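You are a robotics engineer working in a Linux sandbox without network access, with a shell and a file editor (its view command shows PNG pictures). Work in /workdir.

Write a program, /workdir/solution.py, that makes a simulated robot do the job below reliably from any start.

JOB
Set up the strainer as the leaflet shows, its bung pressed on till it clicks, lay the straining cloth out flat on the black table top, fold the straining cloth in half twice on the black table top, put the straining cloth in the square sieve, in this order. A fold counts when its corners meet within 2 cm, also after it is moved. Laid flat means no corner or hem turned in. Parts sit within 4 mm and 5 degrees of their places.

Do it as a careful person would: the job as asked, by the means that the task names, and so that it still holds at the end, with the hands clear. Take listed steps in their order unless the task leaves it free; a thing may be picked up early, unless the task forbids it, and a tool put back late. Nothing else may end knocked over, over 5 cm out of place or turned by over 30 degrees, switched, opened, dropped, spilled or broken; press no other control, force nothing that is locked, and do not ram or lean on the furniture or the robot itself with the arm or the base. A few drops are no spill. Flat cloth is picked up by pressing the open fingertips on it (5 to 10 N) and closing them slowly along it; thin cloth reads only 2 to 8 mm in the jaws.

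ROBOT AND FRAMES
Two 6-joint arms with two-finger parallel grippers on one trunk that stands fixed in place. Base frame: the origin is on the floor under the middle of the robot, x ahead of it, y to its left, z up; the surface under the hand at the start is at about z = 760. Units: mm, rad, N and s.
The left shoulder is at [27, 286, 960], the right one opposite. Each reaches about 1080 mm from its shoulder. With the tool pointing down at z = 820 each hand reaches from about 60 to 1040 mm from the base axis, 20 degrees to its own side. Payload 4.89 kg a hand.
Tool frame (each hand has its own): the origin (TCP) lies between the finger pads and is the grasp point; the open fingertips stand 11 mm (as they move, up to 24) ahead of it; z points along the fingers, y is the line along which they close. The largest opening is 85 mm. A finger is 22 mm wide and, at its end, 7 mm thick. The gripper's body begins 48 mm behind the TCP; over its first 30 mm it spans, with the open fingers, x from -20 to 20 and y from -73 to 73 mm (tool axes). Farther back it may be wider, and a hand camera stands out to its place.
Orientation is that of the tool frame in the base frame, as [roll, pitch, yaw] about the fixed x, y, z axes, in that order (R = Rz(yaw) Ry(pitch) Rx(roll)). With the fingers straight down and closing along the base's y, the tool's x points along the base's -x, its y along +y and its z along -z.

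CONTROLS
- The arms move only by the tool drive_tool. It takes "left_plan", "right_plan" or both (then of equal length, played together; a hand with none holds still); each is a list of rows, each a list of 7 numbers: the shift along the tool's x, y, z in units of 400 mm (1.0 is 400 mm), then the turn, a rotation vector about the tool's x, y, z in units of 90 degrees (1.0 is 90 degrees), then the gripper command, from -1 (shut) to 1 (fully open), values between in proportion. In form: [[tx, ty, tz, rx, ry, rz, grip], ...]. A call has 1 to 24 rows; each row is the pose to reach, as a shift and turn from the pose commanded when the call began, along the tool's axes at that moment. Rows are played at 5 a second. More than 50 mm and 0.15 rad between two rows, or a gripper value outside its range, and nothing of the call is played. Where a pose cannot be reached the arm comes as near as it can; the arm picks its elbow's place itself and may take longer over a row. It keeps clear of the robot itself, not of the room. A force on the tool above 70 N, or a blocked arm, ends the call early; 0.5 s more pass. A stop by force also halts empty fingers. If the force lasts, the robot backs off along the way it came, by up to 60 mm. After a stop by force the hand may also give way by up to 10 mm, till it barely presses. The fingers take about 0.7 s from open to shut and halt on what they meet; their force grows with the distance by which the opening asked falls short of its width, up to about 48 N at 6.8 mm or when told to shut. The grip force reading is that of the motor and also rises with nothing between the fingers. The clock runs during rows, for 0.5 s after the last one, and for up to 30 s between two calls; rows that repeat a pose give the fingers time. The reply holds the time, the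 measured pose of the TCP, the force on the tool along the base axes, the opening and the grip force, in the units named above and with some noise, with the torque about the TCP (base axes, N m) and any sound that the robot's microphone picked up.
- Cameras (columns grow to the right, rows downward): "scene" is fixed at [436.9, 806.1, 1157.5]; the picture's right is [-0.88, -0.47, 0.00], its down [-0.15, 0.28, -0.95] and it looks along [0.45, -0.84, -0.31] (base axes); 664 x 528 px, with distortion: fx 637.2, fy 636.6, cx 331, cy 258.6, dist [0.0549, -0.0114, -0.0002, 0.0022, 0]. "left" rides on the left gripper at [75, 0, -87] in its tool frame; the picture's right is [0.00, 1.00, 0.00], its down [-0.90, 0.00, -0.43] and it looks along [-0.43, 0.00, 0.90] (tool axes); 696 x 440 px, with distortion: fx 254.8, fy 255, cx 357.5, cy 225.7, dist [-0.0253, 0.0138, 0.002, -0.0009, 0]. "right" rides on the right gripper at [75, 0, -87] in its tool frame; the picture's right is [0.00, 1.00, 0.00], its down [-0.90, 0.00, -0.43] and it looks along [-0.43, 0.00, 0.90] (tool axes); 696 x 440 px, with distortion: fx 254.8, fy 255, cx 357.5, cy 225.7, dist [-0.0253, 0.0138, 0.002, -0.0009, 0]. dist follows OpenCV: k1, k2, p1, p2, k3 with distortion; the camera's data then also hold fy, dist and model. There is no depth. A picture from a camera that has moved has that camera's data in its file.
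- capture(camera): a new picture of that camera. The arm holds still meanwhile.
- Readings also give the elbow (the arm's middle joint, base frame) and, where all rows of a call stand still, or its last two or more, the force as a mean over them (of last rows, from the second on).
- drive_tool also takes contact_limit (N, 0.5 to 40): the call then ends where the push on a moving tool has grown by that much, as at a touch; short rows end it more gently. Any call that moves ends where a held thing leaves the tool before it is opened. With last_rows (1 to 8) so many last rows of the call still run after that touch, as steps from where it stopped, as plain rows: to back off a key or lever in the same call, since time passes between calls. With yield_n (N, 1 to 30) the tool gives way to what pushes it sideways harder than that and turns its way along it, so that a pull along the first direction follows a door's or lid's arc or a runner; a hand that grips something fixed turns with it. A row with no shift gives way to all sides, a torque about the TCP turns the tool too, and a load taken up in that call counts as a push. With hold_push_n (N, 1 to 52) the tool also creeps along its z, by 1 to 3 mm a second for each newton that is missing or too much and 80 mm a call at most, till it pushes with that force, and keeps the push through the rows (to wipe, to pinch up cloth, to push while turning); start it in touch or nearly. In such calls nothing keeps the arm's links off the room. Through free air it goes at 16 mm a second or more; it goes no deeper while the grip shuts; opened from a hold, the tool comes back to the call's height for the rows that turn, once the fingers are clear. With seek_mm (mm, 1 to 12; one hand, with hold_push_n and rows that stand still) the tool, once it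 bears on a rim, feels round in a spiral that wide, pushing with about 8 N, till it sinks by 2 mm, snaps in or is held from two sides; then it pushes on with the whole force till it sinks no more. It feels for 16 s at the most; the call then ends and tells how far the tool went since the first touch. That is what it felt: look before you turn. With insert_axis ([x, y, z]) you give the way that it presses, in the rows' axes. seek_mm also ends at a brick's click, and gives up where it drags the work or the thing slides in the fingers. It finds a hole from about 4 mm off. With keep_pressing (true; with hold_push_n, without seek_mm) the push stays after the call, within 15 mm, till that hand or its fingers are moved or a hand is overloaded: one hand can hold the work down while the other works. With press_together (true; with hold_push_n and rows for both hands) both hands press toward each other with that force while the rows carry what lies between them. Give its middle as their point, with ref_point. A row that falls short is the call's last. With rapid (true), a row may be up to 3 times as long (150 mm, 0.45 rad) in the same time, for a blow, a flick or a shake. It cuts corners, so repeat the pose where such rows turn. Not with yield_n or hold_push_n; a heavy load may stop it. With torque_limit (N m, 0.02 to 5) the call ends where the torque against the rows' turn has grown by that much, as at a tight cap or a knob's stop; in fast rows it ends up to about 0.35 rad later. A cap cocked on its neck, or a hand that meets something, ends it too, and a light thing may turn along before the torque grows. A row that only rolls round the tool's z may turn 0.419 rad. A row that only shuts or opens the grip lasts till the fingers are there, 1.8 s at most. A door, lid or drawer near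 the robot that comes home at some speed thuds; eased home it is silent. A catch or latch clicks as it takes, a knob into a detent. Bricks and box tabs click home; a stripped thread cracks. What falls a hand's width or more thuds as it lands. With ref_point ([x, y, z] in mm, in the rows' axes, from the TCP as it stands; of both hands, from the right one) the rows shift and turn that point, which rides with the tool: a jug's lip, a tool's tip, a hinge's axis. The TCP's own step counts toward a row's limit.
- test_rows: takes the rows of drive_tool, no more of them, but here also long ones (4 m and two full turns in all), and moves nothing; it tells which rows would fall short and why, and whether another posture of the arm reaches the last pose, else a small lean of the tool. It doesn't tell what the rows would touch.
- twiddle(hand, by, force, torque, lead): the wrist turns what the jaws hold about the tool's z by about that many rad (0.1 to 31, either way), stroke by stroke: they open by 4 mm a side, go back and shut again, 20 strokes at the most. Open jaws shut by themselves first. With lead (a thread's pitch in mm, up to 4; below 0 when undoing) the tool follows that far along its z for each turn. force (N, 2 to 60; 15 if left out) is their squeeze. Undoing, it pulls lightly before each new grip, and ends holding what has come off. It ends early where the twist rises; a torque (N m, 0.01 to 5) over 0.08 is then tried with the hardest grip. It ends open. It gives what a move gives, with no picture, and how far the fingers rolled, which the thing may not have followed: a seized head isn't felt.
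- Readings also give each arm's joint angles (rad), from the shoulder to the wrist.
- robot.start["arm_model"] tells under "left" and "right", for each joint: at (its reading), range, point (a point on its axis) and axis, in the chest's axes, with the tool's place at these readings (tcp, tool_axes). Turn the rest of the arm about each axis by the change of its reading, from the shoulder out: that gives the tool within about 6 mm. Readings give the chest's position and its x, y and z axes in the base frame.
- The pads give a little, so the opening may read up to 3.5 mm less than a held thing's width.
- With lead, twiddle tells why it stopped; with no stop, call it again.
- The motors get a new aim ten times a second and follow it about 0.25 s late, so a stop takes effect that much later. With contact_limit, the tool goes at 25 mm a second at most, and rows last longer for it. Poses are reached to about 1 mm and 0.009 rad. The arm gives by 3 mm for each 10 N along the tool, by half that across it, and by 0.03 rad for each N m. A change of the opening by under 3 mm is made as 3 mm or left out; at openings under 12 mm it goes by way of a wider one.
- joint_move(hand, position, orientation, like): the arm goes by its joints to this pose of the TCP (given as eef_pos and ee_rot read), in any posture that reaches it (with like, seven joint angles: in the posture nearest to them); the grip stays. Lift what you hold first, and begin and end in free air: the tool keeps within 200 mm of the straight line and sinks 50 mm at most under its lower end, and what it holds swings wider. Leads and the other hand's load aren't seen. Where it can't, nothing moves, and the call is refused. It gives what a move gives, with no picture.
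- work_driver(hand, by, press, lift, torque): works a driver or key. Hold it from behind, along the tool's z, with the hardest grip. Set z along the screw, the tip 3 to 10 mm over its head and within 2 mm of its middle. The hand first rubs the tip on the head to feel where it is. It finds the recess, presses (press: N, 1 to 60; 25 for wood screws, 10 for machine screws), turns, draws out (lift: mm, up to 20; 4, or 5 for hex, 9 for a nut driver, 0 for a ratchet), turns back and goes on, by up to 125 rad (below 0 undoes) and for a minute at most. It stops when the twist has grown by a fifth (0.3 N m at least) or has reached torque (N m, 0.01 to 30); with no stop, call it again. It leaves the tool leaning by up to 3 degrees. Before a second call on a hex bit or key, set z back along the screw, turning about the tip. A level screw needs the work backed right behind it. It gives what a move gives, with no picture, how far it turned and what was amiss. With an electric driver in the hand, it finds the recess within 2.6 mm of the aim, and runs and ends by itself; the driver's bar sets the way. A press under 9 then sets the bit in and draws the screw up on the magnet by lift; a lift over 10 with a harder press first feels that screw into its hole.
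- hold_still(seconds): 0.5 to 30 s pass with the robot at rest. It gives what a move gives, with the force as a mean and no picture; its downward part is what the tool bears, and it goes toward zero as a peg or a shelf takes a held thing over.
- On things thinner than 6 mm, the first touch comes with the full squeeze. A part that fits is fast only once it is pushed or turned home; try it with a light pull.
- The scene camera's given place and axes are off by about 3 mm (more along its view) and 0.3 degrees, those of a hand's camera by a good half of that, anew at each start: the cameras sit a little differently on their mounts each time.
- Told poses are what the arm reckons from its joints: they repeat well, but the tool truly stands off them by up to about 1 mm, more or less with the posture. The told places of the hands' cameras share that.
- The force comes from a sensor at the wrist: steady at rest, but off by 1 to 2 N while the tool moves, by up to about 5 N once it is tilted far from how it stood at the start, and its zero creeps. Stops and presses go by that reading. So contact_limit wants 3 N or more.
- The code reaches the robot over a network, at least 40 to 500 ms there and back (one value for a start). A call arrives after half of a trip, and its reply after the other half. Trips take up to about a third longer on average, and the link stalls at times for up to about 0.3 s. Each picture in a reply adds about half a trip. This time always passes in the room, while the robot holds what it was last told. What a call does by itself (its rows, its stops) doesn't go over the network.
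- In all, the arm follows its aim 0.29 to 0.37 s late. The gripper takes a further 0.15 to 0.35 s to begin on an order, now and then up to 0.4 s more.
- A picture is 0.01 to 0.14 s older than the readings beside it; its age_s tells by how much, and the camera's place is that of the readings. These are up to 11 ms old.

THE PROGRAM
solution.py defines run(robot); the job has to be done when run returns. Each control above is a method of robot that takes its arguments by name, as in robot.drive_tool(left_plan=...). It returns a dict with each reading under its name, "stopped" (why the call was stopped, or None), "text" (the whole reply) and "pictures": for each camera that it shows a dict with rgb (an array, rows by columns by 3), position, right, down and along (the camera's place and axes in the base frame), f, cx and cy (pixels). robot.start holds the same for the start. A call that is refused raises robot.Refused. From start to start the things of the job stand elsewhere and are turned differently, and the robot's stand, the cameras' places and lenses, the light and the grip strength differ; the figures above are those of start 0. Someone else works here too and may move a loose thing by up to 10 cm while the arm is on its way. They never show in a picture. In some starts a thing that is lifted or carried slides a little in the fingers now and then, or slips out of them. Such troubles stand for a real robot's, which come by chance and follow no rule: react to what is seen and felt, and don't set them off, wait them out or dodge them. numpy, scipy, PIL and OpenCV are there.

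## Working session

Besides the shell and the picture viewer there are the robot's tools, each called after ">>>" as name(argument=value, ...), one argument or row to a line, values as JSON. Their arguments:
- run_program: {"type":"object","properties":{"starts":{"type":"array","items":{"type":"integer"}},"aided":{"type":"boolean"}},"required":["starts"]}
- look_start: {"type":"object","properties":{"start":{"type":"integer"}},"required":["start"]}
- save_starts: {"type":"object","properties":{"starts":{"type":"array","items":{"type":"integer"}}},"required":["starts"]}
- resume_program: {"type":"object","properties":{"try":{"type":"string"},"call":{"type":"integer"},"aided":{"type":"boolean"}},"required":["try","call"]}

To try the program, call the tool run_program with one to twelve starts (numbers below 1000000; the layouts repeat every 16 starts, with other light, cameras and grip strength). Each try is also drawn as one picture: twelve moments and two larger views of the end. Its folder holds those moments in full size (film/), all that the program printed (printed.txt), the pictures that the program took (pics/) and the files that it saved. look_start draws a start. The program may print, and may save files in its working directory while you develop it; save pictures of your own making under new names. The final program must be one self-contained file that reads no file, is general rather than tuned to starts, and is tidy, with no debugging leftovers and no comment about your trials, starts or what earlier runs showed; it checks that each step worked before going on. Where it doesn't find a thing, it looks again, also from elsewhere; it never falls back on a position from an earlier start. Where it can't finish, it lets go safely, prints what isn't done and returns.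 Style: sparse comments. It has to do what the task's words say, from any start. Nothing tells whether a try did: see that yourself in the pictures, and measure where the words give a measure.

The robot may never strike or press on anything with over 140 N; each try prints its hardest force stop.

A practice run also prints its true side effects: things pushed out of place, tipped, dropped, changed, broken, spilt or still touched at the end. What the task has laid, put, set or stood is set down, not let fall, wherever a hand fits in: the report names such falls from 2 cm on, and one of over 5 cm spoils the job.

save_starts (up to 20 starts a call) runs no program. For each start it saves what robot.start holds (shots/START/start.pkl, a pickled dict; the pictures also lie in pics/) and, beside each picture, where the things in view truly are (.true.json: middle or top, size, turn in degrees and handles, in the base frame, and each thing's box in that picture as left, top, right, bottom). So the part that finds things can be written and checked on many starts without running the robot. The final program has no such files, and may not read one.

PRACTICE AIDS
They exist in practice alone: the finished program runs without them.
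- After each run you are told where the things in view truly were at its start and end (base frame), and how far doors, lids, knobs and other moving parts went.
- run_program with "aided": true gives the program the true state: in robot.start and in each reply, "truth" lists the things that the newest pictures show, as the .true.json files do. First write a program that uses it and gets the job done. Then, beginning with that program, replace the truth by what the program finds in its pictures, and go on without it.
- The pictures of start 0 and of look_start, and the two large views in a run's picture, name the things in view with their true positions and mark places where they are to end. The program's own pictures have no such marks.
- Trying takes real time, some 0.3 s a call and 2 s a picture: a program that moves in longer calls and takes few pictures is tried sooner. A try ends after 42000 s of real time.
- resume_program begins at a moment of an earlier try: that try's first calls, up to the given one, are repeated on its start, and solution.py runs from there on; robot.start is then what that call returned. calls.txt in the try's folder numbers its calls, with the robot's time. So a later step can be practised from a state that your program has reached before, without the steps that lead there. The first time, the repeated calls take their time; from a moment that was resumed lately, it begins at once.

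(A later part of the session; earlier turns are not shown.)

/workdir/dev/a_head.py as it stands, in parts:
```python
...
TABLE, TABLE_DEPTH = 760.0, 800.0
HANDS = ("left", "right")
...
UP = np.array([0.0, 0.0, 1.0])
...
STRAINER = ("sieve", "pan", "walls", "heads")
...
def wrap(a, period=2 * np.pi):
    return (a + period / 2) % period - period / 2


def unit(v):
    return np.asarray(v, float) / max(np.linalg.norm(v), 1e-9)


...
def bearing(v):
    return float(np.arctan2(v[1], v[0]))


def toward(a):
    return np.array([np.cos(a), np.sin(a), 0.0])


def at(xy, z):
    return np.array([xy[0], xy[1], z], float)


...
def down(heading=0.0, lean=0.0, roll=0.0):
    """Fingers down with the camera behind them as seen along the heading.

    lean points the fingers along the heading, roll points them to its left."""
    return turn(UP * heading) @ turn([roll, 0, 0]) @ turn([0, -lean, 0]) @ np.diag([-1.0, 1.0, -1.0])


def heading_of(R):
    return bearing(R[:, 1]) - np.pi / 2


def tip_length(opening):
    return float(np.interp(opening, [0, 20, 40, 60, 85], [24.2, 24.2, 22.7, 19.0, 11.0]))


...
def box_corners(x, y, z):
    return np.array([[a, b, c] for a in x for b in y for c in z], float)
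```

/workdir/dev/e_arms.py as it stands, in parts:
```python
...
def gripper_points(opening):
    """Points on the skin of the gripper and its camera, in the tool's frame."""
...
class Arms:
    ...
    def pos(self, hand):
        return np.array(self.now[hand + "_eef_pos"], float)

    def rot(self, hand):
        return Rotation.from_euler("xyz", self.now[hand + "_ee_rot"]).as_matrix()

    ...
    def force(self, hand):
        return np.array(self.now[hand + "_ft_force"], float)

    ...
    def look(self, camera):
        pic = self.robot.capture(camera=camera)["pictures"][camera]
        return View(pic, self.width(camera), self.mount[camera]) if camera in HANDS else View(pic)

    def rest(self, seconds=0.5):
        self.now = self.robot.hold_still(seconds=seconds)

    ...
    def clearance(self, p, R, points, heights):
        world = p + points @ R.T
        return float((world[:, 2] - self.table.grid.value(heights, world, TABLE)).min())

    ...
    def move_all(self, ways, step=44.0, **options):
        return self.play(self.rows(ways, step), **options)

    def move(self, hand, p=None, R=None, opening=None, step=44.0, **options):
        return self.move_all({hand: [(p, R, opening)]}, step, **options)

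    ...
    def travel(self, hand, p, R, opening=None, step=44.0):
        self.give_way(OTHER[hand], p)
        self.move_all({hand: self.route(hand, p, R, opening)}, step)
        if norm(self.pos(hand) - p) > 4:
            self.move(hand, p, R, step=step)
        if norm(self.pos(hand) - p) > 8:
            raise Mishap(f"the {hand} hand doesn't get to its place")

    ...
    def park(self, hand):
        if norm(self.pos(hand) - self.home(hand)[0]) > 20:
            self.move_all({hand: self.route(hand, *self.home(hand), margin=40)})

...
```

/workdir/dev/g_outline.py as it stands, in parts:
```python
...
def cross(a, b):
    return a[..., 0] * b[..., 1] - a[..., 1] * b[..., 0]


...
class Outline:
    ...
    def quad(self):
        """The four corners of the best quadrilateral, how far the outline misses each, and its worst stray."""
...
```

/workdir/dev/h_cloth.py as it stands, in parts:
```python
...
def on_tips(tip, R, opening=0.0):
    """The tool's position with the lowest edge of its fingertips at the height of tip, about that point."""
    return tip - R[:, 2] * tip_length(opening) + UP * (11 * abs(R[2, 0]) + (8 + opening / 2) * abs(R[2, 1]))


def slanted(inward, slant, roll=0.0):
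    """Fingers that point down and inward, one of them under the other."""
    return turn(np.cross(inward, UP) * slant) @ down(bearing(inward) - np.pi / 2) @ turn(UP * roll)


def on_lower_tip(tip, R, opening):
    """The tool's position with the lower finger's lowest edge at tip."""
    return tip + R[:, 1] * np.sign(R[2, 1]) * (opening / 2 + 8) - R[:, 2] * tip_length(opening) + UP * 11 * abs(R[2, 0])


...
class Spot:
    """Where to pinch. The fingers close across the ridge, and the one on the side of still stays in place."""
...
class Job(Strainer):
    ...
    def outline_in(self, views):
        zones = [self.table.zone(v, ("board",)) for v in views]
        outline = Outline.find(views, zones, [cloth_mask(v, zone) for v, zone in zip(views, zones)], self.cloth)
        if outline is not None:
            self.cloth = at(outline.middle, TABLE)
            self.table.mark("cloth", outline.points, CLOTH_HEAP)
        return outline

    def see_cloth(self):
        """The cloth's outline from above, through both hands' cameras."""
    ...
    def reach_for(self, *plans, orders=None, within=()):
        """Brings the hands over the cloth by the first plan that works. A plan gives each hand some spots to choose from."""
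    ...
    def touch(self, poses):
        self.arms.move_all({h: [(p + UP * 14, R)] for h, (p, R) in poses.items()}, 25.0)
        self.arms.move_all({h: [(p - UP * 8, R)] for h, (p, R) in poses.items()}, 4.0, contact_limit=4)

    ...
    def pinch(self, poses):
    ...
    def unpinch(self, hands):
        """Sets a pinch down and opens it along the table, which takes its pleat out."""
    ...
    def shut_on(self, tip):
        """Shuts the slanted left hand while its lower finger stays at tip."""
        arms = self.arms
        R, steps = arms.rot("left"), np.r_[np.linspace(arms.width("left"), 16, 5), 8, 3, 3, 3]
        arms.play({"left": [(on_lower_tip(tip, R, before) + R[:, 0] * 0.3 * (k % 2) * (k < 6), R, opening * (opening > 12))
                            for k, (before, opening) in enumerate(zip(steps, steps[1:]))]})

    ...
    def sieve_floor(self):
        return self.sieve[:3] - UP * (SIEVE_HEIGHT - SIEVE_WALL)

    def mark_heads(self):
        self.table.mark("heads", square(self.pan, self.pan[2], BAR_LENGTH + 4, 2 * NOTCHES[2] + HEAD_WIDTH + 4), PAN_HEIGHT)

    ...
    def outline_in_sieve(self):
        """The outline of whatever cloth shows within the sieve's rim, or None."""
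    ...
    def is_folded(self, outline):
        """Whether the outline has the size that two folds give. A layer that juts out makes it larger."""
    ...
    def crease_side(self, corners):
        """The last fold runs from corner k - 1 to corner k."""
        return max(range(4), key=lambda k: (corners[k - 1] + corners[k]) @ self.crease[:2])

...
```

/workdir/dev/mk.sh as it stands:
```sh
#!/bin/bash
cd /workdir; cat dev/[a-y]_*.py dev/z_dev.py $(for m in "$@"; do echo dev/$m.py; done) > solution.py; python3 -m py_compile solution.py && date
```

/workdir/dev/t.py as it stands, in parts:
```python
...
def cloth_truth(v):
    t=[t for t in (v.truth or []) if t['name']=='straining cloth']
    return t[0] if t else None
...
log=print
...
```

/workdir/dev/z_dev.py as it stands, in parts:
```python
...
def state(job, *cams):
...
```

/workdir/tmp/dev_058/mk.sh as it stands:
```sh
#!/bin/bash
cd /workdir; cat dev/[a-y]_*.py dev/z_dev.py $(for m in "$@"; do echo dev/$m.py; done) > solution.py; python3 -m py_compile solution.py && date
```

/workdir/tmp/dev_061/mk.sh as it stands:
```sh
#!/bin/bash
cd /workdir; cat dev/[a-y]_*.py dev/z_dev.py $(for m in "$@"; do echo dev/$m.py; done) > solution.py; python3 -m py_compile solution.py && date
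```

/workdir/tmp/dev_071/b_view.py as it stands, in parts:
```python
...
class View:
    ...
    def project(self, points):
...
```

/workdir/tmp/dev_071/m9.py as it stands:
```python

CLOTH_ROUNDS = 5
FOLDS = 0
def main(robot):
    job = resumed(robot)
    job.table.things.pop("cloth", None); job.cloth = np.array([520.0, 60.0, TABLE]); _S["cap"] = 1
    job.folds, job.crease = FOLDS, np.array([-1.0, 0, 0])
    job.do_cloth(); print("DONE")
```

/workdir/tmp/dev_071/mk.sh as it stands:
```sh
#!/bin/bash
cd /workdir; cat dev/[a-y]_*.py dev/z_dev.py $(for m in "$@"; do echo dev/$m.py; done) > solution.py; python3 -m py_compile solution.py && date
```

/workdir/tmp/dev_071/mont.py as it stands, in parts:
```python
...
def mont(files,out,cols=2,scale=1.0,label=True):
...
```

```bash
cd /workdir; cat dev/t.py | head -170; cat dev/st.py; cat dev/m18.py dev/m9.py; dev/lg3 115 39 | tail -32
```

```text
import sys,glob,json,pickle,time
sys.path.insert(0,'/workdir/dev')
for _f in sorted(glob.glob('/workdir/dev/[a-y]_*.py')): exec(compile(open(_f).read(),_f,'exec'))
from mont import mont
_S={}
np.set_printoptions(precision=2,suppress=True,linewidth=200)
def load(f,mount=None,opening=85):
    d=pickle.load(open(f,'rb'))
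    pic,r=d[0],d[1]
    if len(d)>2:
        opening=d[2]
        if mount is None: mount=d[3]
    v=View(pic,None if pic['rgb'].shape[0]==528 else opening,mount);v.reply=r
    return v
def things(r,name): return [t for t in r['truth'] if t['name']==name and 'centre' in t]
def bgr(v): return v.rgb[...,::-1].copy()
def dots(im,px,col=(0,0,255),r=1):
    for p in np.atleast_2d(px):
        if np.isfinite(p).all(): cv2.circle(im,(int(p[0]*16),int(p[1]*16)),r*16,col,-1,cv2.LINE_AA,4)
    return im
class Run:
    def __init__(s,d):
        s.d=d if '/' in d else glob.glob(f'/workdir/runs/{d}')[0]
        s.meta=pickle.load(open(s.d+'/meta.pkl','rb'));s.files=sorted(glob.glob(s.d+'/pics/*.png'),key=lambda f:int(f.split('/')[-1].split('_')[0]))[-len(s.meta):]
    def __len__(s): return len(s.meta)
    def __getitem__(s,n):
        n=n-1 if n>0 else n
        m=s.meta[n];pic=dict(m['pic']);pic['rgb']=cv2.imread(s.files[n])[...,::-1]
        v=View(pic,m['opening'],m['mount']);v.meta=m;v.truth=m['truth'];return v
    def show(s,ns,out='/workdir/tmp/a.png',cols=3,scale=.7):
        ims=[]
        for n in ns:
            im=cv2.imread(s.files[n-1 if n>0 else n]);cv2.putText(im,f'p{n}',(5,22),0,.8,(0,255,255),2);ims.append(im)
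        mont(ims,out,cols,scale)
def topview(v,c,half=230,step=1.6,z=762):
    g=Grid((c[0]-half,c[1]-half),(c[0]+half,c[1]+half),step)
    im=np.ascontiguousarray(v.sample(v.rgb,g.plane(z))[::-1,::-1,::-1])
    to=lambda xy:(np.array(g.shape)-1-g.cell(xy))[...,::-1]
    return im,to
def sheet(pattern,tags,out='/workdir/tmp/a.png',cols=6,half=230,step=1.8,centre=None):
    ims=[]
    runs=sorted(glob.glob('/workdir/runs/'+pattern),key=lambda d:(d.split('/')[-1][:3],int(d.split('start')[-1])))
    for tag in tags:
        for d in runs:
            r=Run(d)
            for n,m in enumerate(r.meta):
                if m.get('tag')==tag:
                    v=r[n+1];t=[t for t in (v.truth or []) if t['name']=='straining cloth']
                    if m['cam']=='scene':
                        c=v.project(np.array(t[0]['centre'])).astype(int);s=int(half/step)
                        im=cv2.getRectSubPix(bgr(v),(2*s,2*s),(float(c[0]),float(c[1])))
                    else:
                        im,to=topview(v,t[0]['centre'] if t else centre,half,step)
                        for i,k in enumerate(t[0]['own_corners'] if t else []):
                            p=to(v.on_plane(v.project(np.array(k)),762));dots(im,p,(0,0,255),2);cv2.putText(im,str(i),(int(p[0])+3,int(p[1])-3),0,.45,(255,0,0),1)
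                    cv2.putText(im,f"{d.split('start')[-1]} {tag} p{n+1}",(3,14),0,.45,(0,255,255),1);ims.append(im)
    mont(ims,out,cols,1)
def table_of(r):
    views=[r[n] for n in range(1,5)]
    b=Bench.__new__(Bench);b.table=Table();t=b.table
    pan=search_pan(views);t.find_top(views);t.find_board(views);t.find_leaflet(views);b.set_pan(pan);t.trim_top()
    return t
def cloth_truth(v):
    t=[t for t in (v.truth or []) if t['name']=='straining cloth']
    return t[0] if t else None
def story(d,out='/workdir/tmp/a.png',cols=6,step=2.2,first=1,half=250,ret=False):
    r=Run(d);ims=[];last=None
    for n,m in enumerate(r.meta):
        if n+1<first or not m.get('tag'): continue
        v=r[n+1];t=cloth_truth(v)
        if t is None: continue
        im,to=topview(v,t['centre'],half,step)
        for i,k in enumerate(t['own_corners']):
            p=to(v.on_plane(v.project(np.array(k)),762));dots(im,p,(0,0,255),2);cv2.putText(im,str(i),(int(p[0])+3,int(p[1])-3),0,.45,(255,0,0),1)
        cv2.putText(im,f"{d.split('start')[-1]} {m['tag']} p{n+1} {t['lies_open']}",(3,14),0,.45,(0,255,255),1);ims.append(im)
    if ret: return ims
    mont(ims,out,cols,1)
def stories(run,starts,cols=9,step=2.6,half=220,out='/workdir/tmp/a.png'):
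    ims=[]
    for s in starts:
        r=Run(f'{run}_start{s}');a=[];last=None
        for n,m in enumerate(r.meta):
            if m.get('tag') not in ('see','sieve'): continue
            v=r[n+1];t=cloth_truth(v)
            if t is None: continue
            K=np.array(t['own_corners'])
            if last is not None and np.abs(K-last).max()<4: continue
            last=K
            im,to=topview(v,t['centre'],half,step)
            for i,k in enumerate(K):
                p=to(v.on_plane(v.project(k),762));dots(im,p,(0,0,255),2);cv2.putText(im,str(i),(int(p[0])+3,int(p[1])-3),0,.4,(255,0,0),1)
            cv2.putText(im,f"{s} p{n+2} {t['lies_open']}",(3,12),0,.4,(0,255,255),1);a.append(im)
        if a: ims+=a+[np.zeros_like(a[0])]*((-len(a))%cols)
    mont(ims,out,cols,1)
import os
def fake_job(d):
    """A Job with the table of a run, and a robot that only records."""
    r=Run(d);st=pickle.load(open(r.d+'/state.pkl','rb')) if os.path.exists(r.d+'/state.pkl') else None
    class Rb:
        class Refused(Exception): pass
        start=dict(r.meta[-1]['now'],arm_model={"left": {"point": [[60, 420, 0]]}, "right": {"point": [[60, -420, 0]]}})
        def test_rows(s,**k): return {'text':''}
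    job=Job(Rb())
    if st:
        job.table.__dict__.update(st['table']|{'grid':job.table.grid});job.pan,job.sieve=st['pan'],st['sieve'];job.table.edge=job.table.grid.xy[job.table.top][:,0].min()-4
    return r,job
def flats(runs,lo=0.9,hi=2):
    for d in runs:
        r,job=fake_job(d)
        if job.sieve is None: continue
        for n,m in enumerate(r.meta):
            if m.get('tag')=='see' and m['cam']=='left' and n+1<len(r):
                t=cloth_truth(r[n+1])
                if t and lo<t['lies_open']<hi:
                    job.cloth=at(t['centre'],TABLE);o=job.outline_in([r[n+1],r[n+2]])
                    if o: yield d,n+1,r,job,o,t
def crops(d,ns=None,size=240,out='/workdir/tmp/a.png',cols=4,px=340):
    r=Run(d);ims=[]
    for n in ns or range(1,len(r)+1):
        v=r[n];t=cloth_truth(v)
        if t is None: continue
        c=v.project(np.array(t['centre']))
        im=cv2.resize(cv2.getRectSubPix(bgr(v),(size,size),(float(c[0]),float(c[1]))),(px,px),interpolation=cv2.INTER_CUBIC);cv2.putText(im,f"p{n} {v.meta.get('tag')}",(3,14),0,.5,(0,255,255),1);ims.append(im)
    mont(ims,out,cols,1)
def tipcrops(d,ns,size=130,px=260,cols=5,out='/workdir/tmp/a.png'):
    r=Run(d);ims=[]
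    for n in ns:
        v=r[n];t=cloth_truth(v);K=np.array(t['own_corners']);c=v.project(K.mean(0))
        im=cv2.resize(cv2.getRectSubPix(bgr(v),(size,size),(float(c[0]),float(c[1]))),(px,px),interpolation=cv2.INTER_CUBIC)
        for i,k in enumerate(K):
            p=(v.project(k)-c)*px/size+px/2;dots(im,p,(0,0,255),2);cv2.putText(im,str(i),(int(p[0])+3,int(p[1])-3),0,.4,(255,0,0),1)
        cv2.putText(im,f"p{n} {v.meta.get('tag')}",(3,14),0,.5,(0,255,255),1);ims.append(im)
    mont(ims,out,cols,1)
log=print
LAYOUTS={0:'086_start80',1:'086_start81',2:'086_start82',3:'086_start83',4:'079_start68',5:'086_start85',6:'079_start70',7:'071_start55',8:'079_start72',9:'079_start73',11:'079_start75',12:'084_start44',14:'059_start46',15:'086_start95'}
def peek(*a): return None
tip_log=state=peek
LAYOUTS.update({10:'096_start106',13:'096_start109',1:'096_start97',2:'096_start98',9:'096_start105',12:'096_start108'})
def kin_job(d):
    """A Job whose arms just go where they are told; job.worst keeps the least slack, gap and clearance."""
    r,job=fake_job(d);arms=job.arms;job.worst={};job.span=270
    job.table.things.pop('cloth',None)
    if hasattr(job,'mark_heads'): job.mark_heads()
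    def put(h,p,R,w):
        arms.now=dict(arms.now);arms.now[h+'_eef_pos']=list(p);arms.now[h+'_ee_rot']=list(Rotation.from_matrix(R).as_euler('xyz'))
        arms.now[h+'_gripper_width']=max(w,4.0);arms.asked[h]=w;arms.now[h+'_grasp_force']=40
    def note(k,v):
        import inspect
        fn=[f.function for f in inspect.stack() if f.function in ('reach_for','hang_pair','lay','fold','scoop','carry_in','smooth','unpinch','press','withdraw','draw_out','see_cloth','touch')]
        key=(k,fn[0] if fn else '?');job.worst[key]=min(job.worst.get(key,1e9),v)
    def play(paths,**o):
        H=job.table.heights(('cloth','board'));H[H<=TABLE]-=50;n=max(map(len,paths.values()));w=dict(slack=1e9,gap=1e9,clear=1e9);hit=False
        for k in range(n):
            for h,path in paths.items():
                p,R,op=path[min(k,len(path)-1)];put(h,p,R,op)
                w['slack']=min(w['slack'],arms.slack(h,p,R));w['clear']=min(w['clear'],arms.clearance(p,R,gripper_points(op),H))
            w['gap']=min(w['gap'],arms.gap({}))
            if o.get('contact_limit')==3.5 and norm(arms.tip('left')-arms.tip('right'))>job.span: hit=True;break
            if o.get('contact_limit')==4 and min(arms.clearance(arms.pos(h),arms.rot(h),gripper_points(arms.asked[h]),H*0+TABLE) for h in paths)<0: hit=True;break
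        for k,v in w.items(): note(k,v)
        return hit
    arms.play=play;arms.rest=lambda *a:None
    for h in HANDS: put(h,*arms.home(h),85.0)
    return job
def bad(job):
    out={k:round(v) for k,v in job.worst.items() if v<{'slack':0,'gap':22,'clear':0}[k[0]]};job.worst.clear();return out
import sys,base64,zlib,os
exec(open('/workdir/dev/t.py').read())
d='/workdir/runs/'+sys.argv[1]
if os.path.exists(d+'/state.pkl'): st=pickle.load(open(d+'/state.pkl','rb'))
else:
    r=Run(d);t=table_of(r);b=Bench.__new__(Bench);b.table=t
    tr={x['name']:x for m in r.meta for x in (m['truth'] or []) if 'centre' in x}
    yaw=lambda x:np.radians([v for k,v in x.items() if 'turn' in k or 'yaw' in k][0])
    pan=np.r_[tr['straining pan']['centre'][:2],yaw(tr['straining pan'])];b.set_pan(pan)
    b.note_loose_things([r[n] for n in range(1,5)])
    sv=np.r_[tr['square sieve']['centre'][:2],844.5,pan[2],0,0]
    st=dict(table=t.__dict__|{'grid':None},pan=pan,sieve=sv,mount={m['cam']:m['mount'] for m in r.meta})
st['table']['leaflet']=st['table']['leaflet'].round()
open('/workdir/dev/stdata.py','w').write('''
def resumed(robot):
    import zlib, base64
    st = pickle.loads(zlib.decompress(base64.b64decode(%r)))
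    job = Job(robot)
    job.table.__dict__.update(st["table"] | {"grid": job.table.grid})
    job.table.edge = job.table.grid.xy[job.table.top][:, 0].min() - 4
    job.pan, job.sieve, job.arms.mount = st["pan"], st["sieve"], st["mount"]
    job.table.mark("sieve", square(job.sieve, job.sieve[3], SIEVE_SIDE), job.sieve[2] - TABLE + 2)
    pickle.dump(st, open("state.pkl", "wb"))
    _S["cloth"] = True
    return job
''' % base64.b64encode(zlib.compress(pickle.dumps(st))))

def close(job, q, hand="left"):
    job.arms.park(OTHER[hand]); _S["tag"] = "close"
    job.arms.inspect(hand, at(q, TABLE), 0.0, 170, 70)

def look(job):
    o = job.see_cloth(); c, b, s = o.quad()
    log("quad", c.round().tolist(), side_lengths(c).round(), b.round(), round(s, 1), round(o.area / CLOTH_SIDE ** 2, 3), o.cut.mean())
    return o, c, b

def main(robot):
    job = resumed(robot)
    job.table.things.pop("cloth", None); job.cloth = np.array([520.0, 60.0, TABLE])
    EXP(job)

CLOTH_ROUNDS = 3
def main(robot):
    job = resumed(robot)
    job.table.things.pop("cloth", None); job.cloth = np.array([520.0, 60.0, TABLE]); _S["cap"] = 1
    def stop(outline): raise RuntimeError("would spread")
    job.spread = stop
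    job.do_cloth(); print("DONE")
331 p87 ACT transfer
339 p88 STATE scooped ([(0.0,[392,55,7]),(84.8,[438,-460,259])],[[460,208,6],[455,210,2],[452,209,1],[454,205,1]],'gap',9)
342 p88 the cloth: the fingers didn't get hold of all layers
349 p90 box [9.7 6.3] [2.5 6. 8.6 3.9] [3.3 4.4 4.8 1.4] 5.0 0.0
349 p90 ACT transfer
358 p91 STATE scooped ([(0.0,[400,70,7]),(84.8,[442,-460,259])],[[458,224,6],[453,226,2],[450,226,1],[452,221,1]],'gap',9)
361 p91 the cloth: the fingers didn't get hold of all layers
369 p93 box [8.6 5.2] [3.1 3.9 7.7 3.7] [2.7 3.3 3.6 2. ] 6.0 0.0
369 p93 ACT transfer
378 p94 STATE scooped ([(0.0,[379,89,8]),(84.8,[441,-459,256])],[[462,241,6],[457,244,2],[453,243,1],[456,238,1]],'gap',10)
381 p94 the cloth: the fingers didn't get hold of all layers
389 p96 box [9.4 6.2] [3.1 4.6 8.6 2.2] [1.6 3.5 3.4 1.9] 5.9 0.0
389 p96 ACT transfer
398 p97 STATE scooped ([(0.0,[388,112,8]),(84.8,[438,-460,258])],[[460,265,6],[454,267,2],[451,266,1],[454,262,1]],'gap',10)
401 p97 the cloth: the fingers didn't get hold of all layers
pair hem 
439 p102 the cloth: the fingers didn't get hold of the cloth
bulge pair 
477 p107 the cloth: the fingers didn't get hold of the cloth
pair 
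507 p112 ACT fold
525 p115 half [564. -83.] [457. 218.] [305. 164.] [4. 1. 1. 1.] [-1. 1. 0.] 319.0 160.4
536 p119 STATE shut [13.7 11.3 11.6 12.3] 203.5 ([(2.1,[528,-70,22]),(2.1,[425,-107,27])],[[456,212,1],[451,205,1],[560,-71,35],[558,-70,40]],'gap',303)
542 p121 STATE off ([(18.1,[429,210,100]),(18.1,[302,134,101])],[[454,215,1],[451,207,1],[452,212,4],[453,213,2]],'gap',8)
583 p147 the cloth: the cloth can't be seen on the table
623 p171 the cloth: the cloth can't be seen on the table
663 p195 the cloth: the cloth can't be seen on the table
703 p219 the cloth: the cloth can't be seen on the table
743 p243 the cloth: the cloth can't be seen on the table
783 p267 the cloth: the cloth can't be seen on the table
823 p291 the cloth: the cloth can't be seen on the table
```

```bash
cd /workdir; dev/py <<'E'
ims=[]
for d,ns in (('115_start39',(86,87,88,91)),('115_start111',(81,82,83,86)),('113_start109',(18,19,20,21))):
    r=Run(d)
    for n in ns:
        v=r[n];t=cloth_truth(v)
        c=v.project(np.array(t['centre'])+[0,-30,0]) if t else (357,280)
        size=170 if v.meta['cam']=='scene' else 150
        if v.meta.get('tag')=='grip': c=(357,280);size=300
        im=cv2.resize(cv2.getRectSubPix(bgr(v),(size,size),(float(c[0]),float(c[1]))),(380,380),interpolation=cv2.INTER_CUBIC);cv2.putText(im,f"{d[-3:]} p{n} {v.meta.get('tag')} {v.meta['cam']}",(3,14),0,.5,(0,255,255),1);ims.append(im)
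mont(ims,'/workdir/tmp/a.png',4,1)
E
dev/lg3 115 111 66 | grep -E "scooped|deeper|===|sieve|box" | cut -c1-170
```

```text
=== 111
345 p82 box [7.4 5.7] [7.1 2.8 3.7 4.6] [2.7 2.5 3.8 3.1] 3.2 0.0
353 p83 STATE scooped ([(0.0,[466,177,8]),(85.2,[439,-460,260])],[[466,339,3],[460,341,3],[466,340,8],[466,341,1]],'gap',7)
372 p91 box [7.4 5.4] [7.1 4.2 3.5 4.2] [2.8 4.4 3.5 2. ] 3.0 0.0
380 p92 STATE scooped ([(0.0,[468,193,8]),(85.2,[442,-460,258])],[[455,352,3],[448,354,3],[454,353,8],[455,354,1]],'gap',7)
390 p94 box [6.4 4.3] [5.8 4.4 3.4 4.4] [2.5 4.5 3.7 1.7] 5.1 0.0
398 p95 STATE scooped ([(0.0,[443,199,7]),(85.2,[440,-460,257])],[[454,365,3],[448,367,3],[454,367,8],[454,368,1]],'gap',7)
408 p97 box [6.8 4.7] [5.3 4.6 3.6 4.4] [2.8 4.2 3.6 2.1] 4.1 0.0
416 p98 STATE scooped ([(0.5,[443,220,8]),(85.2,[440,-460,258])],[[449,382,4],[443,383,3],[449,381,8],[449,384,1]],'gap',8)
422 p100 STATE deeper ([(0.0,[435,245,8]),(85.2,[440,-460,258])],[[444,397,3],[438,399,3],[444,397,7],[445,399,1]],'gap',7)
588 p131 box [14.2 4.3] [ 6.9 0.5 12.7 -0.4] [2.9 2.3 8.6 2.2] 8.0 0.0
596 p132 STATE scooped ([(2.8,[478,179,7]),(85.2,[441,-460,259])],[[467,320,1],[496,334,3],[497,339,3],[511,320,6]],'gap',44)
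602 p134 STATE deeper ([(2.5,[468,203,9]),(85.2,[441,-460,259])],[[461,335,1],[490,349,3],[491,353,4],[505,333,7]],'gap',44)
608 p136 STATE deeper ([(3.2,[459,227,7]),(85.2,[441,-460,259])],[[458,350,1],[487,364,3],[489,368,4],[502,345,7]],'gap',44)
622 p141 in sieve [155. 168. 161. 155.] 1.0 0.0 (array([2.1,5.2,5.4,1.5]),4.2)
622 p141 box [10.4 8.5] [-0.9 11.9 5.2 -1.2] [2.2 5.2 5.5 1.5] 4.3 100.0
=== 66
566 p112 box [8.5 5.1] [7.7 3.7 0. 3.7] [3.5 3.6 1.6 2. ] 2.9 0.0
574 p113 STATE scooped ([(1.6,[424,43,7]),(85.1,[440,-461,260])],[[443,201,6],[445,210,10],[447,208,1],[449,196,4]],'gap',15)
580 p115 STATE deeper ([(2.9,[416,67,7]),(85.1,[441,-461,260])],[[439,217,6],[441,227,10],[443,225,1],[445,212,4]],'gap',16)
594 p120 in sieve [160. 171. 151. 168.] 1.0 0.0 (array([2.8,2.1,3.0,3.9]),4.5)
594 p120 box [ 4.7 18.3] [ 4.5 15.3 -4.7 12.1] [2.9 2.1 3.1 4. ] 4.5 0.0
702 p132 Stopped: no success with the cloth. Not done: spread the cloth,fold it twice and put it in the sieve.
```

View /workdir/tmp/a.png

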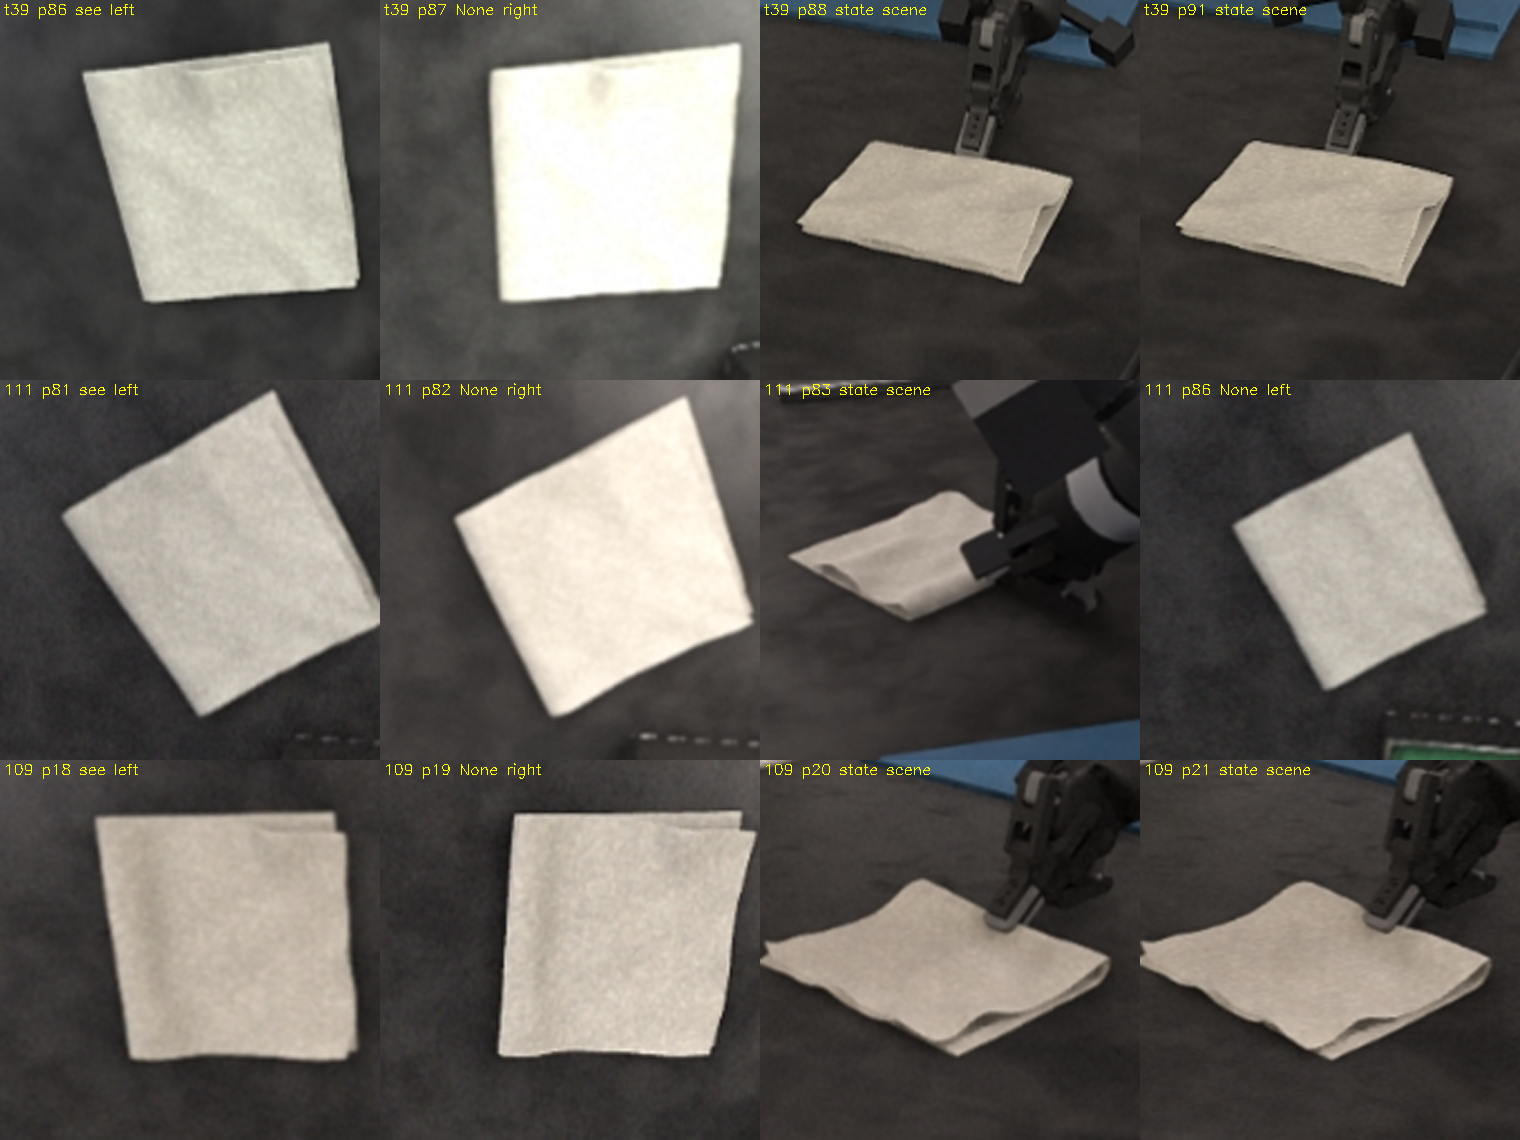

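```bash
cd /workdir
python3 dev/st.py 115_start39; cp dev/x.py tmp/x_115.py
cat > dev/x.py <<'E'

def way2(job, heading, end):
    arms, options = job.arms, []
    heights = job.table.heights(("cloth", *STRAINER), 25)
    points = gripper_points(30)
    stages = [(-170, 220), (-170, 135), (-105, 125), (-65, 98), (-35, 50), (5, 22), (end, 9)]
    for way in (toward(job.sieve[3] + k * np.pi / 2) for k in range(4)):
        swing = wrap(bearing(way) - heading)
        R = down(heading_of(arms.rot("left")) + swing)
        path = [(on_tips(job.sieve_floor() + way * along + UP * height, R), R) for along, height in stages]
        slack = min(arms.slack("left", *pose) for pose in path)
        clear = min(arms.clearance(p - way * 15, R, box_corners((-60, 0, 60), (-60, 0, 60), (170,)), heights) for p, R in path[:2])
        options.append((min(slack, 50) + min(clear, 0) - 10 * abs(swing), way, path))
    return max(options, key=lambda option: option[0])[1:]

def EXP(job):
    arms = job.arms
    job.mark_heads()
    job.crease = np.array(CREASE)
    job.cloth = np.array(NEAR)
    o = job.outline_in([arms.look(h) for h in HANDS]) if SEEN else job.see_cloth()
    corners = o.quad()[0]
    k = job.crease_side(corners)
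    along = at(unit(corners[k] - corners[k - 1]), 0)
    inward = np.cross(UP, along)
    mid = at((corners[k - 1] + corners[k]) / 2, TABLE)
    arms.park("right")
    log("STATE before", corners.round().tolist(), state(job))
    job.pinch(job.reach_for([[Spot(mid + inward * DEPTH, inward, OPENING)]], orders=[["left"]]))
    log("STATE pinched", state(job, "left"))
    way, path = way2(job, bearing(-inward), 78 - DEPTH)
    arms.move("left", arms.pos("left") + inward * 12 + UP * 50, step=12.0)
    log("STATE raised", state(job))
    arms.move("left", arms.pos("left") + inward * 70 + UP * 115, step=12.0)
    log("STATE lifted", state(job))
    arms.move_all({"left": [(at(arms.pos("left"), path[0][0][2]),), path[0]]}, 22.0)
    arms.rest(1.0)
    log("STATE over", state(job))
    arms.move_all({"left": path[1:]}, 10.0)
    log("STATE laid", state(job))
    job.crease = way
    job.unpinch(["left"])
    log("STATE off", state(job))
    o = job.outline_in_sieve()
    log("folded", job.is_folded(o))

CREASE, NEAR, SEEN = [0.3, -0.95, 0], [400.0, 110.0, TABLE], True
DEPTH, OPENING = 6, 40
E
dev/mk.sh stdata m18 x; sed -n '329,333p' runs/115_start39/calls.txt | cut -c1-150
```

```text
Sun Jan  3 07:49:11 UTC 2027
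329 688.5 s drive_tool
330 688.8 s capture
331 689.3 s capture
332 693.5 s drive_tool
333 693.8 s test_rows
```

>>> resume_program(
  try="115_start39",
  call=331,
  aided=true,
)

```text
start 39: the program ran to its end; ended at 747 s after 29 calls; force stops 0; side effects: none; picture: runs/116_start39/film.png
truly, at the start (base frame, mm): straining pan middle [602.0, 342.0, 790.0], turned -81.0 degrees; support bar middle [398.0, -309.0, 781.0], turned -84.0 degrees; support bar middle [443.0, -303.0, 781.0], turned -84.0 degrees; support bar middle [489.0, -298.0, 781.0], turned -84.0 degrees; square sieve middle [668.0, -323.0, 786.0], turned -39.0 degrees; drain bung middle [465.0, 168.0, 772.0], turned 95.0 degrees; straining cloth middle [624.0, -8.0, 778.0], its own corners [[616.0, -38.0, 761.0], [695.0, -56.0, 770.0], [708.0, 47.0, 761.0], [486.0, 25.0, 761.0]], 33% lying open; black table top top [625.0, 50.0, 760.0], turned 0.0 degrees; square sieve top [668.0, -323.0, 772.0], turned -39.0 degrees; sieve board middle [565.0, -290.0, 768.0], turned -84.0 degrees; strainer leaflet middle [923.0, 137.0, 893.0], turned -93.0 degrees
truly, at the end (base frame, mm): straining pan middle [602.0, 342.0, 790.0], turned -81.0 degrees; support bar middle [533.0, 333.0, 803.0], turned -81.0 degrees; support bar middle [601.0, 343.0, 803.0], turned -80.0 degrees; support bar middle [672.0, 354.0, 803.0], turned -81.0 degrees; square sieve middle [602.0, 341.0, 827.0], turned 9.0 degrees; straining cloth middle [583.0, 368.0, 828.0], its own corners [[621.0, 397.0, 814.0], [592.0, 463.0, 791.0], [524.0, 464.0, 808.0], [581.0, 427.0, 820.0]], 32% lying open; black table top top [625.0, 50.0, 760.0], turned 0.0 degrees; square sieve top [602.0, 341.0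, 813.0], turned -81.0 degrees; sieve board middle [565.0, -290.0, 768.0], turned -84.0 degrees; aluminium guide bar middle [650.0, 580.0, 769.0], turned -2.0 degrees; strainer leaflet middle [923.0, 137.0, 893.0], turned -93.0 degrees
```

```bash
cd /workdir; grep -v truth runs/116_start39/log.txt | cut -c1-220; dev/py <<'E'
ims=[];r=Run('116_start39')
for n in range(3,len(r)+1):
    v=r[n];t=cloth_truth(v)
    c=v.project(np.array(t['centre'])) if t else (357,280)
    size=260
    if v.meta.get('tag')=='grip': c=(357,280);size=300
    im=cv2.resize(cv2.getRectSubPix(bgr(v),(size,size),(float(c[0]),float(c[1]))),(380,380),interpolation=cv2.INTER_CUBIC);cv2.putText(im,f"p{n} {v.meta.get('tag')} {v.meta['cam']}",(3,14),0,.5,(0,255,255),1);ims.append(im)
mont(ims,'/workdir/tmp/a.png',4,1)
E
```

```text
[4 695s p3] STATE before [[315.0, 26.0], [473.0, 41.0], [460.0, 201.0], [298.0, 185.0]] ([(85.3, [369, 220, 341]), (84.8, [438, -461, 260])], [[459, 196, 6], [454, 199, 2], [451, 198, 1], [453, 193, 1]], 'gap', 9)
[5 695s p3] plan [0] [('left', array([393.,  40.]), 0.0)]
[10 708s p3] pinched [('left', 2.1)]
[12 708s p5] STATE pinched ([(2.1, [393, 40, 9]), (84.8, [438, -461, 260])], [[465, 176, 6], [439, 204, 3], [436, 203, 1], [439, 199, 1]], 'gap', 39)
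[14 711s p6] STATE raised ([(2.1, [392, 52, 60]), (84.8, [438, -461, 260])], [[466, 164, 2], [440, 195, 3], [436, 194, 1], [439, 190, 1]], 'gap', 42)
[16 715s p7] STATE lifted ([(2.1, [386, 122, 174]), (84.8, [438, -461, 260])], [[421, 138, 53], [438, 161, 2], [424, 165, 1], [438, 104, 7]], 'gap', 62)
[20 724s p8] STATE over ([(2.1, [576, 511, 272]), (84.8, [438, -461, 260])], [[610, 530, 150], [575, 564, 26], [555, 472, 5], [590, 554, 102]], 'gap', 165)
[23 734s p9] STATE laid ([(2.1, [612, 271, 61]), (84.8, [438, -461, 260])], [[628, 403, 54], [594, 461, 25], [523, 462, 39], [586, 433, 70]], 'gap', 121)
[27 742s p10] STATE off ([(44.1, [612, 271, 122]), (84.8, [438, -461, 260])], [[621, 397, 54], [592, 463, 31], [524, 464, 48], [581, 427, 60]], 'gap', 118)
[29 746s p11] box [18.8 53.9] [ 12.3 -40.1  22.5  37.7] [8.3 5.2 1.4 6.1] 27.1 943.75
[29 746s p11] folded False
```

View /workdir/tmp/a.png

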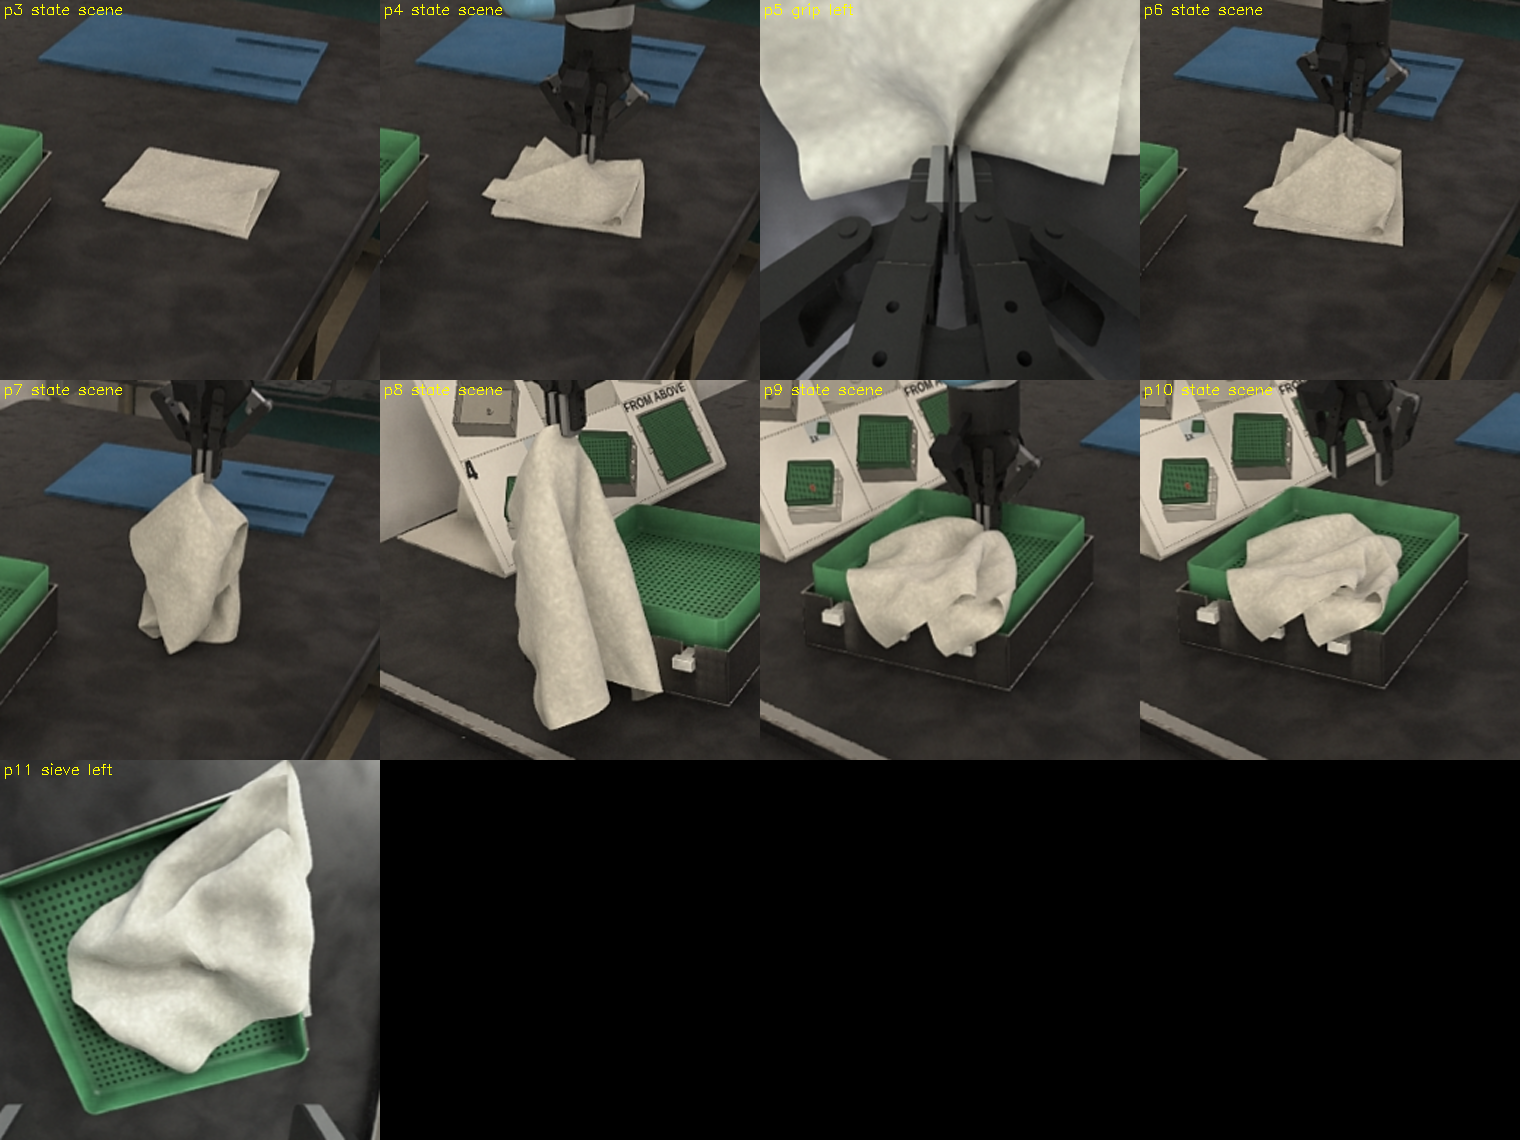

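```bash
cd /workdir
cat > dev/x.py <<'E'

def on_lip(lip, R, opening):
    return lip + R[:, 1] * np.sign(R[2, 1]) * opening / 2 - R[:, 2] * tip_length(opening)

def lip_of(arms, opening):
    return arms.pos("left") - on_lip(np.zeros(3), arms.rot("left"), opening)

def EXP(job):
    arms = job.arms
    job.mark_heads()
    job.crease = np.array(CREASE)
    job.cloth = np.array(NEAR)
    o = job.outline_in([arms.look(h) for h in HANDS]) if SEEN else job.see_cloth()
    corners = o.quad()[0]
    k = job.crease_side(corners)
    along = at(unit(corners[k] - corners[k - 1]), 0)
    inward = np.cross(UP, along)
    mid = at((corners[k - 1] + corners[k]) / 2, TABLE)
    arms.park("right")
    log("STATE before", corners.round().tolist(), state(job))
    W = 30
    R = slanted(inward, S0)
    p = on_lip(mid - inward * 8 + UP * 8 * np.sin(S0), R, W)
    arms.travel("left", p + UP * 40, R, W)
    job.touch({"left": (p, R)})
    lip = lip_of(arms, W) + UP * 0.2
    log("lip", lip - mid, arms.force("left"))
    for x, z, s in STAGES:
        R = slanted(inward, s)
        arms.move("left", on_lip(lip + inward * x + UP * z, R, W), R, step=3.0)
        log("STATE", x, z, s, (lip_of(arms, W) - mid).round(1), state(job, "left"))
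    job.shut_on(arms.pos("left") - on_lower_tip(np.zeros(3), arms.rot("left"), W))
    log("STATE shut", state(job, "left"))

CREASE, NEAR, SEEN = [0.3, -0.95, 0], [400.0, 110.0, TABLE], True
S0 = 0.5
STAGES = [(0, 0, .5), (14, 0, .5), (24, 7, .5), (34, 14, .8), (40, 17, 1.1), (53, 10, 1.1)]
E
dev/mk.sh stdata m18 x
cat > dev/gp <<'E'
#!/bin/bash
# gp RUN [size] : log and close crops of the grip pictures
d=$1; grep -v truth /workdir/runs/$d/log.txt | sed -E 's/, \(8[45][^)]*\)\]/]/; s/, /,/g' | cut -c1-200
/workdir/dev/py <<EOF
ims=[];r=Run('$d')
for n in range(1,len(r)+1):
    v=r[n]
    if v.meta.get('tag')!='grip': continue
    size=${2:-170};c=v.project(v.tcp+v.tool[:,2]*26)
    im=cv2.resize(cv2.getRectSubPix(bgr(v),(size,size),(float(c[0]),float(c[1]))),(370,370),interpolation=cv2.INTER_CUBIC)
    im=(255*(im/255.)**.7).astype(np.uint8);cv2.putText(im,f"p{n}",(3,14),0,.5,(0,255,255),1);ims.append(im)
mont(ims,'/workdir/tmp/a.png',4,1)
EOF
E
chmod +x dev/gp
```

```text
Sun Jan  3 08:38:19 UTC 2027
```

>>> resume_program(
  try="115_start39",
  call=331,
  aided=true,
)

```text
start 39: the program ran to its end; ended at 720 s after 28 calls; force stops 0; side effects: st cloth is still touched; picture: runs/117_start39/film.png
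truly, at the start (base frame, mm): straining pan middle [602.0, 342.0, 790.0], turned -81.0 degrees; support bar middle [398.0, -309.0, 781.0], turned -84.0 degrees; support bar middle [443.0, -303.0, 781.0], turned -84.0 degrees; support bar middle [489.0, -298.0, 781.0], turned -84.0 degrees; square sieve middle [668.0, -323.0, 786.0], turned -39.0 degrees; drain bung middle [465.0, 168.0, 772.0], turned 95.0 degrees; straining cloth middle [624.0, -8.0, 778.0], its own corners [[616.0, -38.0, 761.0], [695.0, -56.0, 770.0], [708.0, 47.0, 761.0], [486.0, 25.0, 761.0]], 33% lying open; black table top top [625.0, 50.0, 760.0], turned 0.0 degrees; square sieve top [668.0, -323.0, 772.0], turned -39.0 degrees; sieve board middle [565.0, -290.0, 768.0], turned -84.0 degrees; strainer leaflet middle [923.0, 137.0, 893.0], turned -93.0 degrees
truly, at the end (base frame, mm): straining pan middle [602.0, 342.0, 790.0], turned -81.0 degrees; support bar middle [533.0, 333.0, 803.0], turned -81.0 degrees; support bar middle [601.0, 343.0, 803.0], turned -80.0 degrees; support bar middle [672.0, 354.0, 803.0], turned -81.0 degrees; square sieve middle [602.0, 341.0, 827.0], turned 9.0 degrees; straining cloth middle [387.0, 140.0, 764.0], its own corners [[462.0, 216.0, 766.0], [455.0, 220.0, 762.0], [452.0, 219.0, 761.0], [454.0, 214.0, 761.0]], 25% lying open; black table top top [625.0, 50.0, 760.0], turned 0.0 degrees; square sieve top [602.0, 341.0, 813.0], turned -81.0 degrees; sieve board middle [565.0, -290.0, 768.0], turned -84.0 degrees
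```

```bash
cd /workdir; dev/gp 117_start39
```

```text
[4 694s p3] STATE before [[314.0,26.0],[474.0,41.0],[460.0,201.0],[298.0,185.0]] ([(85.3,[369,220,341])],[[459,196,6],[454,199,2],[451,198,1],[453,193,1]],'gap',9)
[7 701s p3] lip [ 0.47 -8.26  2.63] [0.2 0.9 0.5]
[10 702s p5] STATE 0 0 0.5 [ 0.5 -8.3  2.5] ([(30.4,[393,38,10])],[[459,196,6],[454,199,2],[451,198,1],[453,193,1]],'gap',9)
[13 705s p7] STATE 14 0 0.5 [-0.3  5.9  3. ] ([(30.4,[392,52,10])],[[459,197,6],[454,199,2],[451,198,1],[453,194,1]],'gap',9)
[16 708s p9] STATE 24 7 0.5 [-2.2 15.   9.4] ([(30.4,[391,61,17])],[[460,199,6],[454,202,2],[451,201,1],[454,196,1]],'gap',10)
[19 710s p11] STATE 34 14 0.8 [-2.5 25.9 17.1] ([(30.4,[391,70,28])],[[461,204,6],[455,207,2],[452,206,1],[455,201,1]],'gap',10)
[22 712s p13] STATE 40 17 1.1 [-3.7 31.6 19. ] ([(30.4,[390,72,32])],[[461,206,6],[456,208,2],[453,208,1],[455,203,1]],'gap',9)
[25 715s p15] STATE 53 10 1.1 [-4.6 45.  13. ] ([(30.4,[389,85,26])],[[459,218,7],[454,220,2],[451,219,1],[453,215,1]],'gap',10)
[28 719s p17] STATE shut ([(1.7,[390,78,15])],[[462,216,6],[455,220,2],[452,219,1],[454,214,1]],'gap',11)
```

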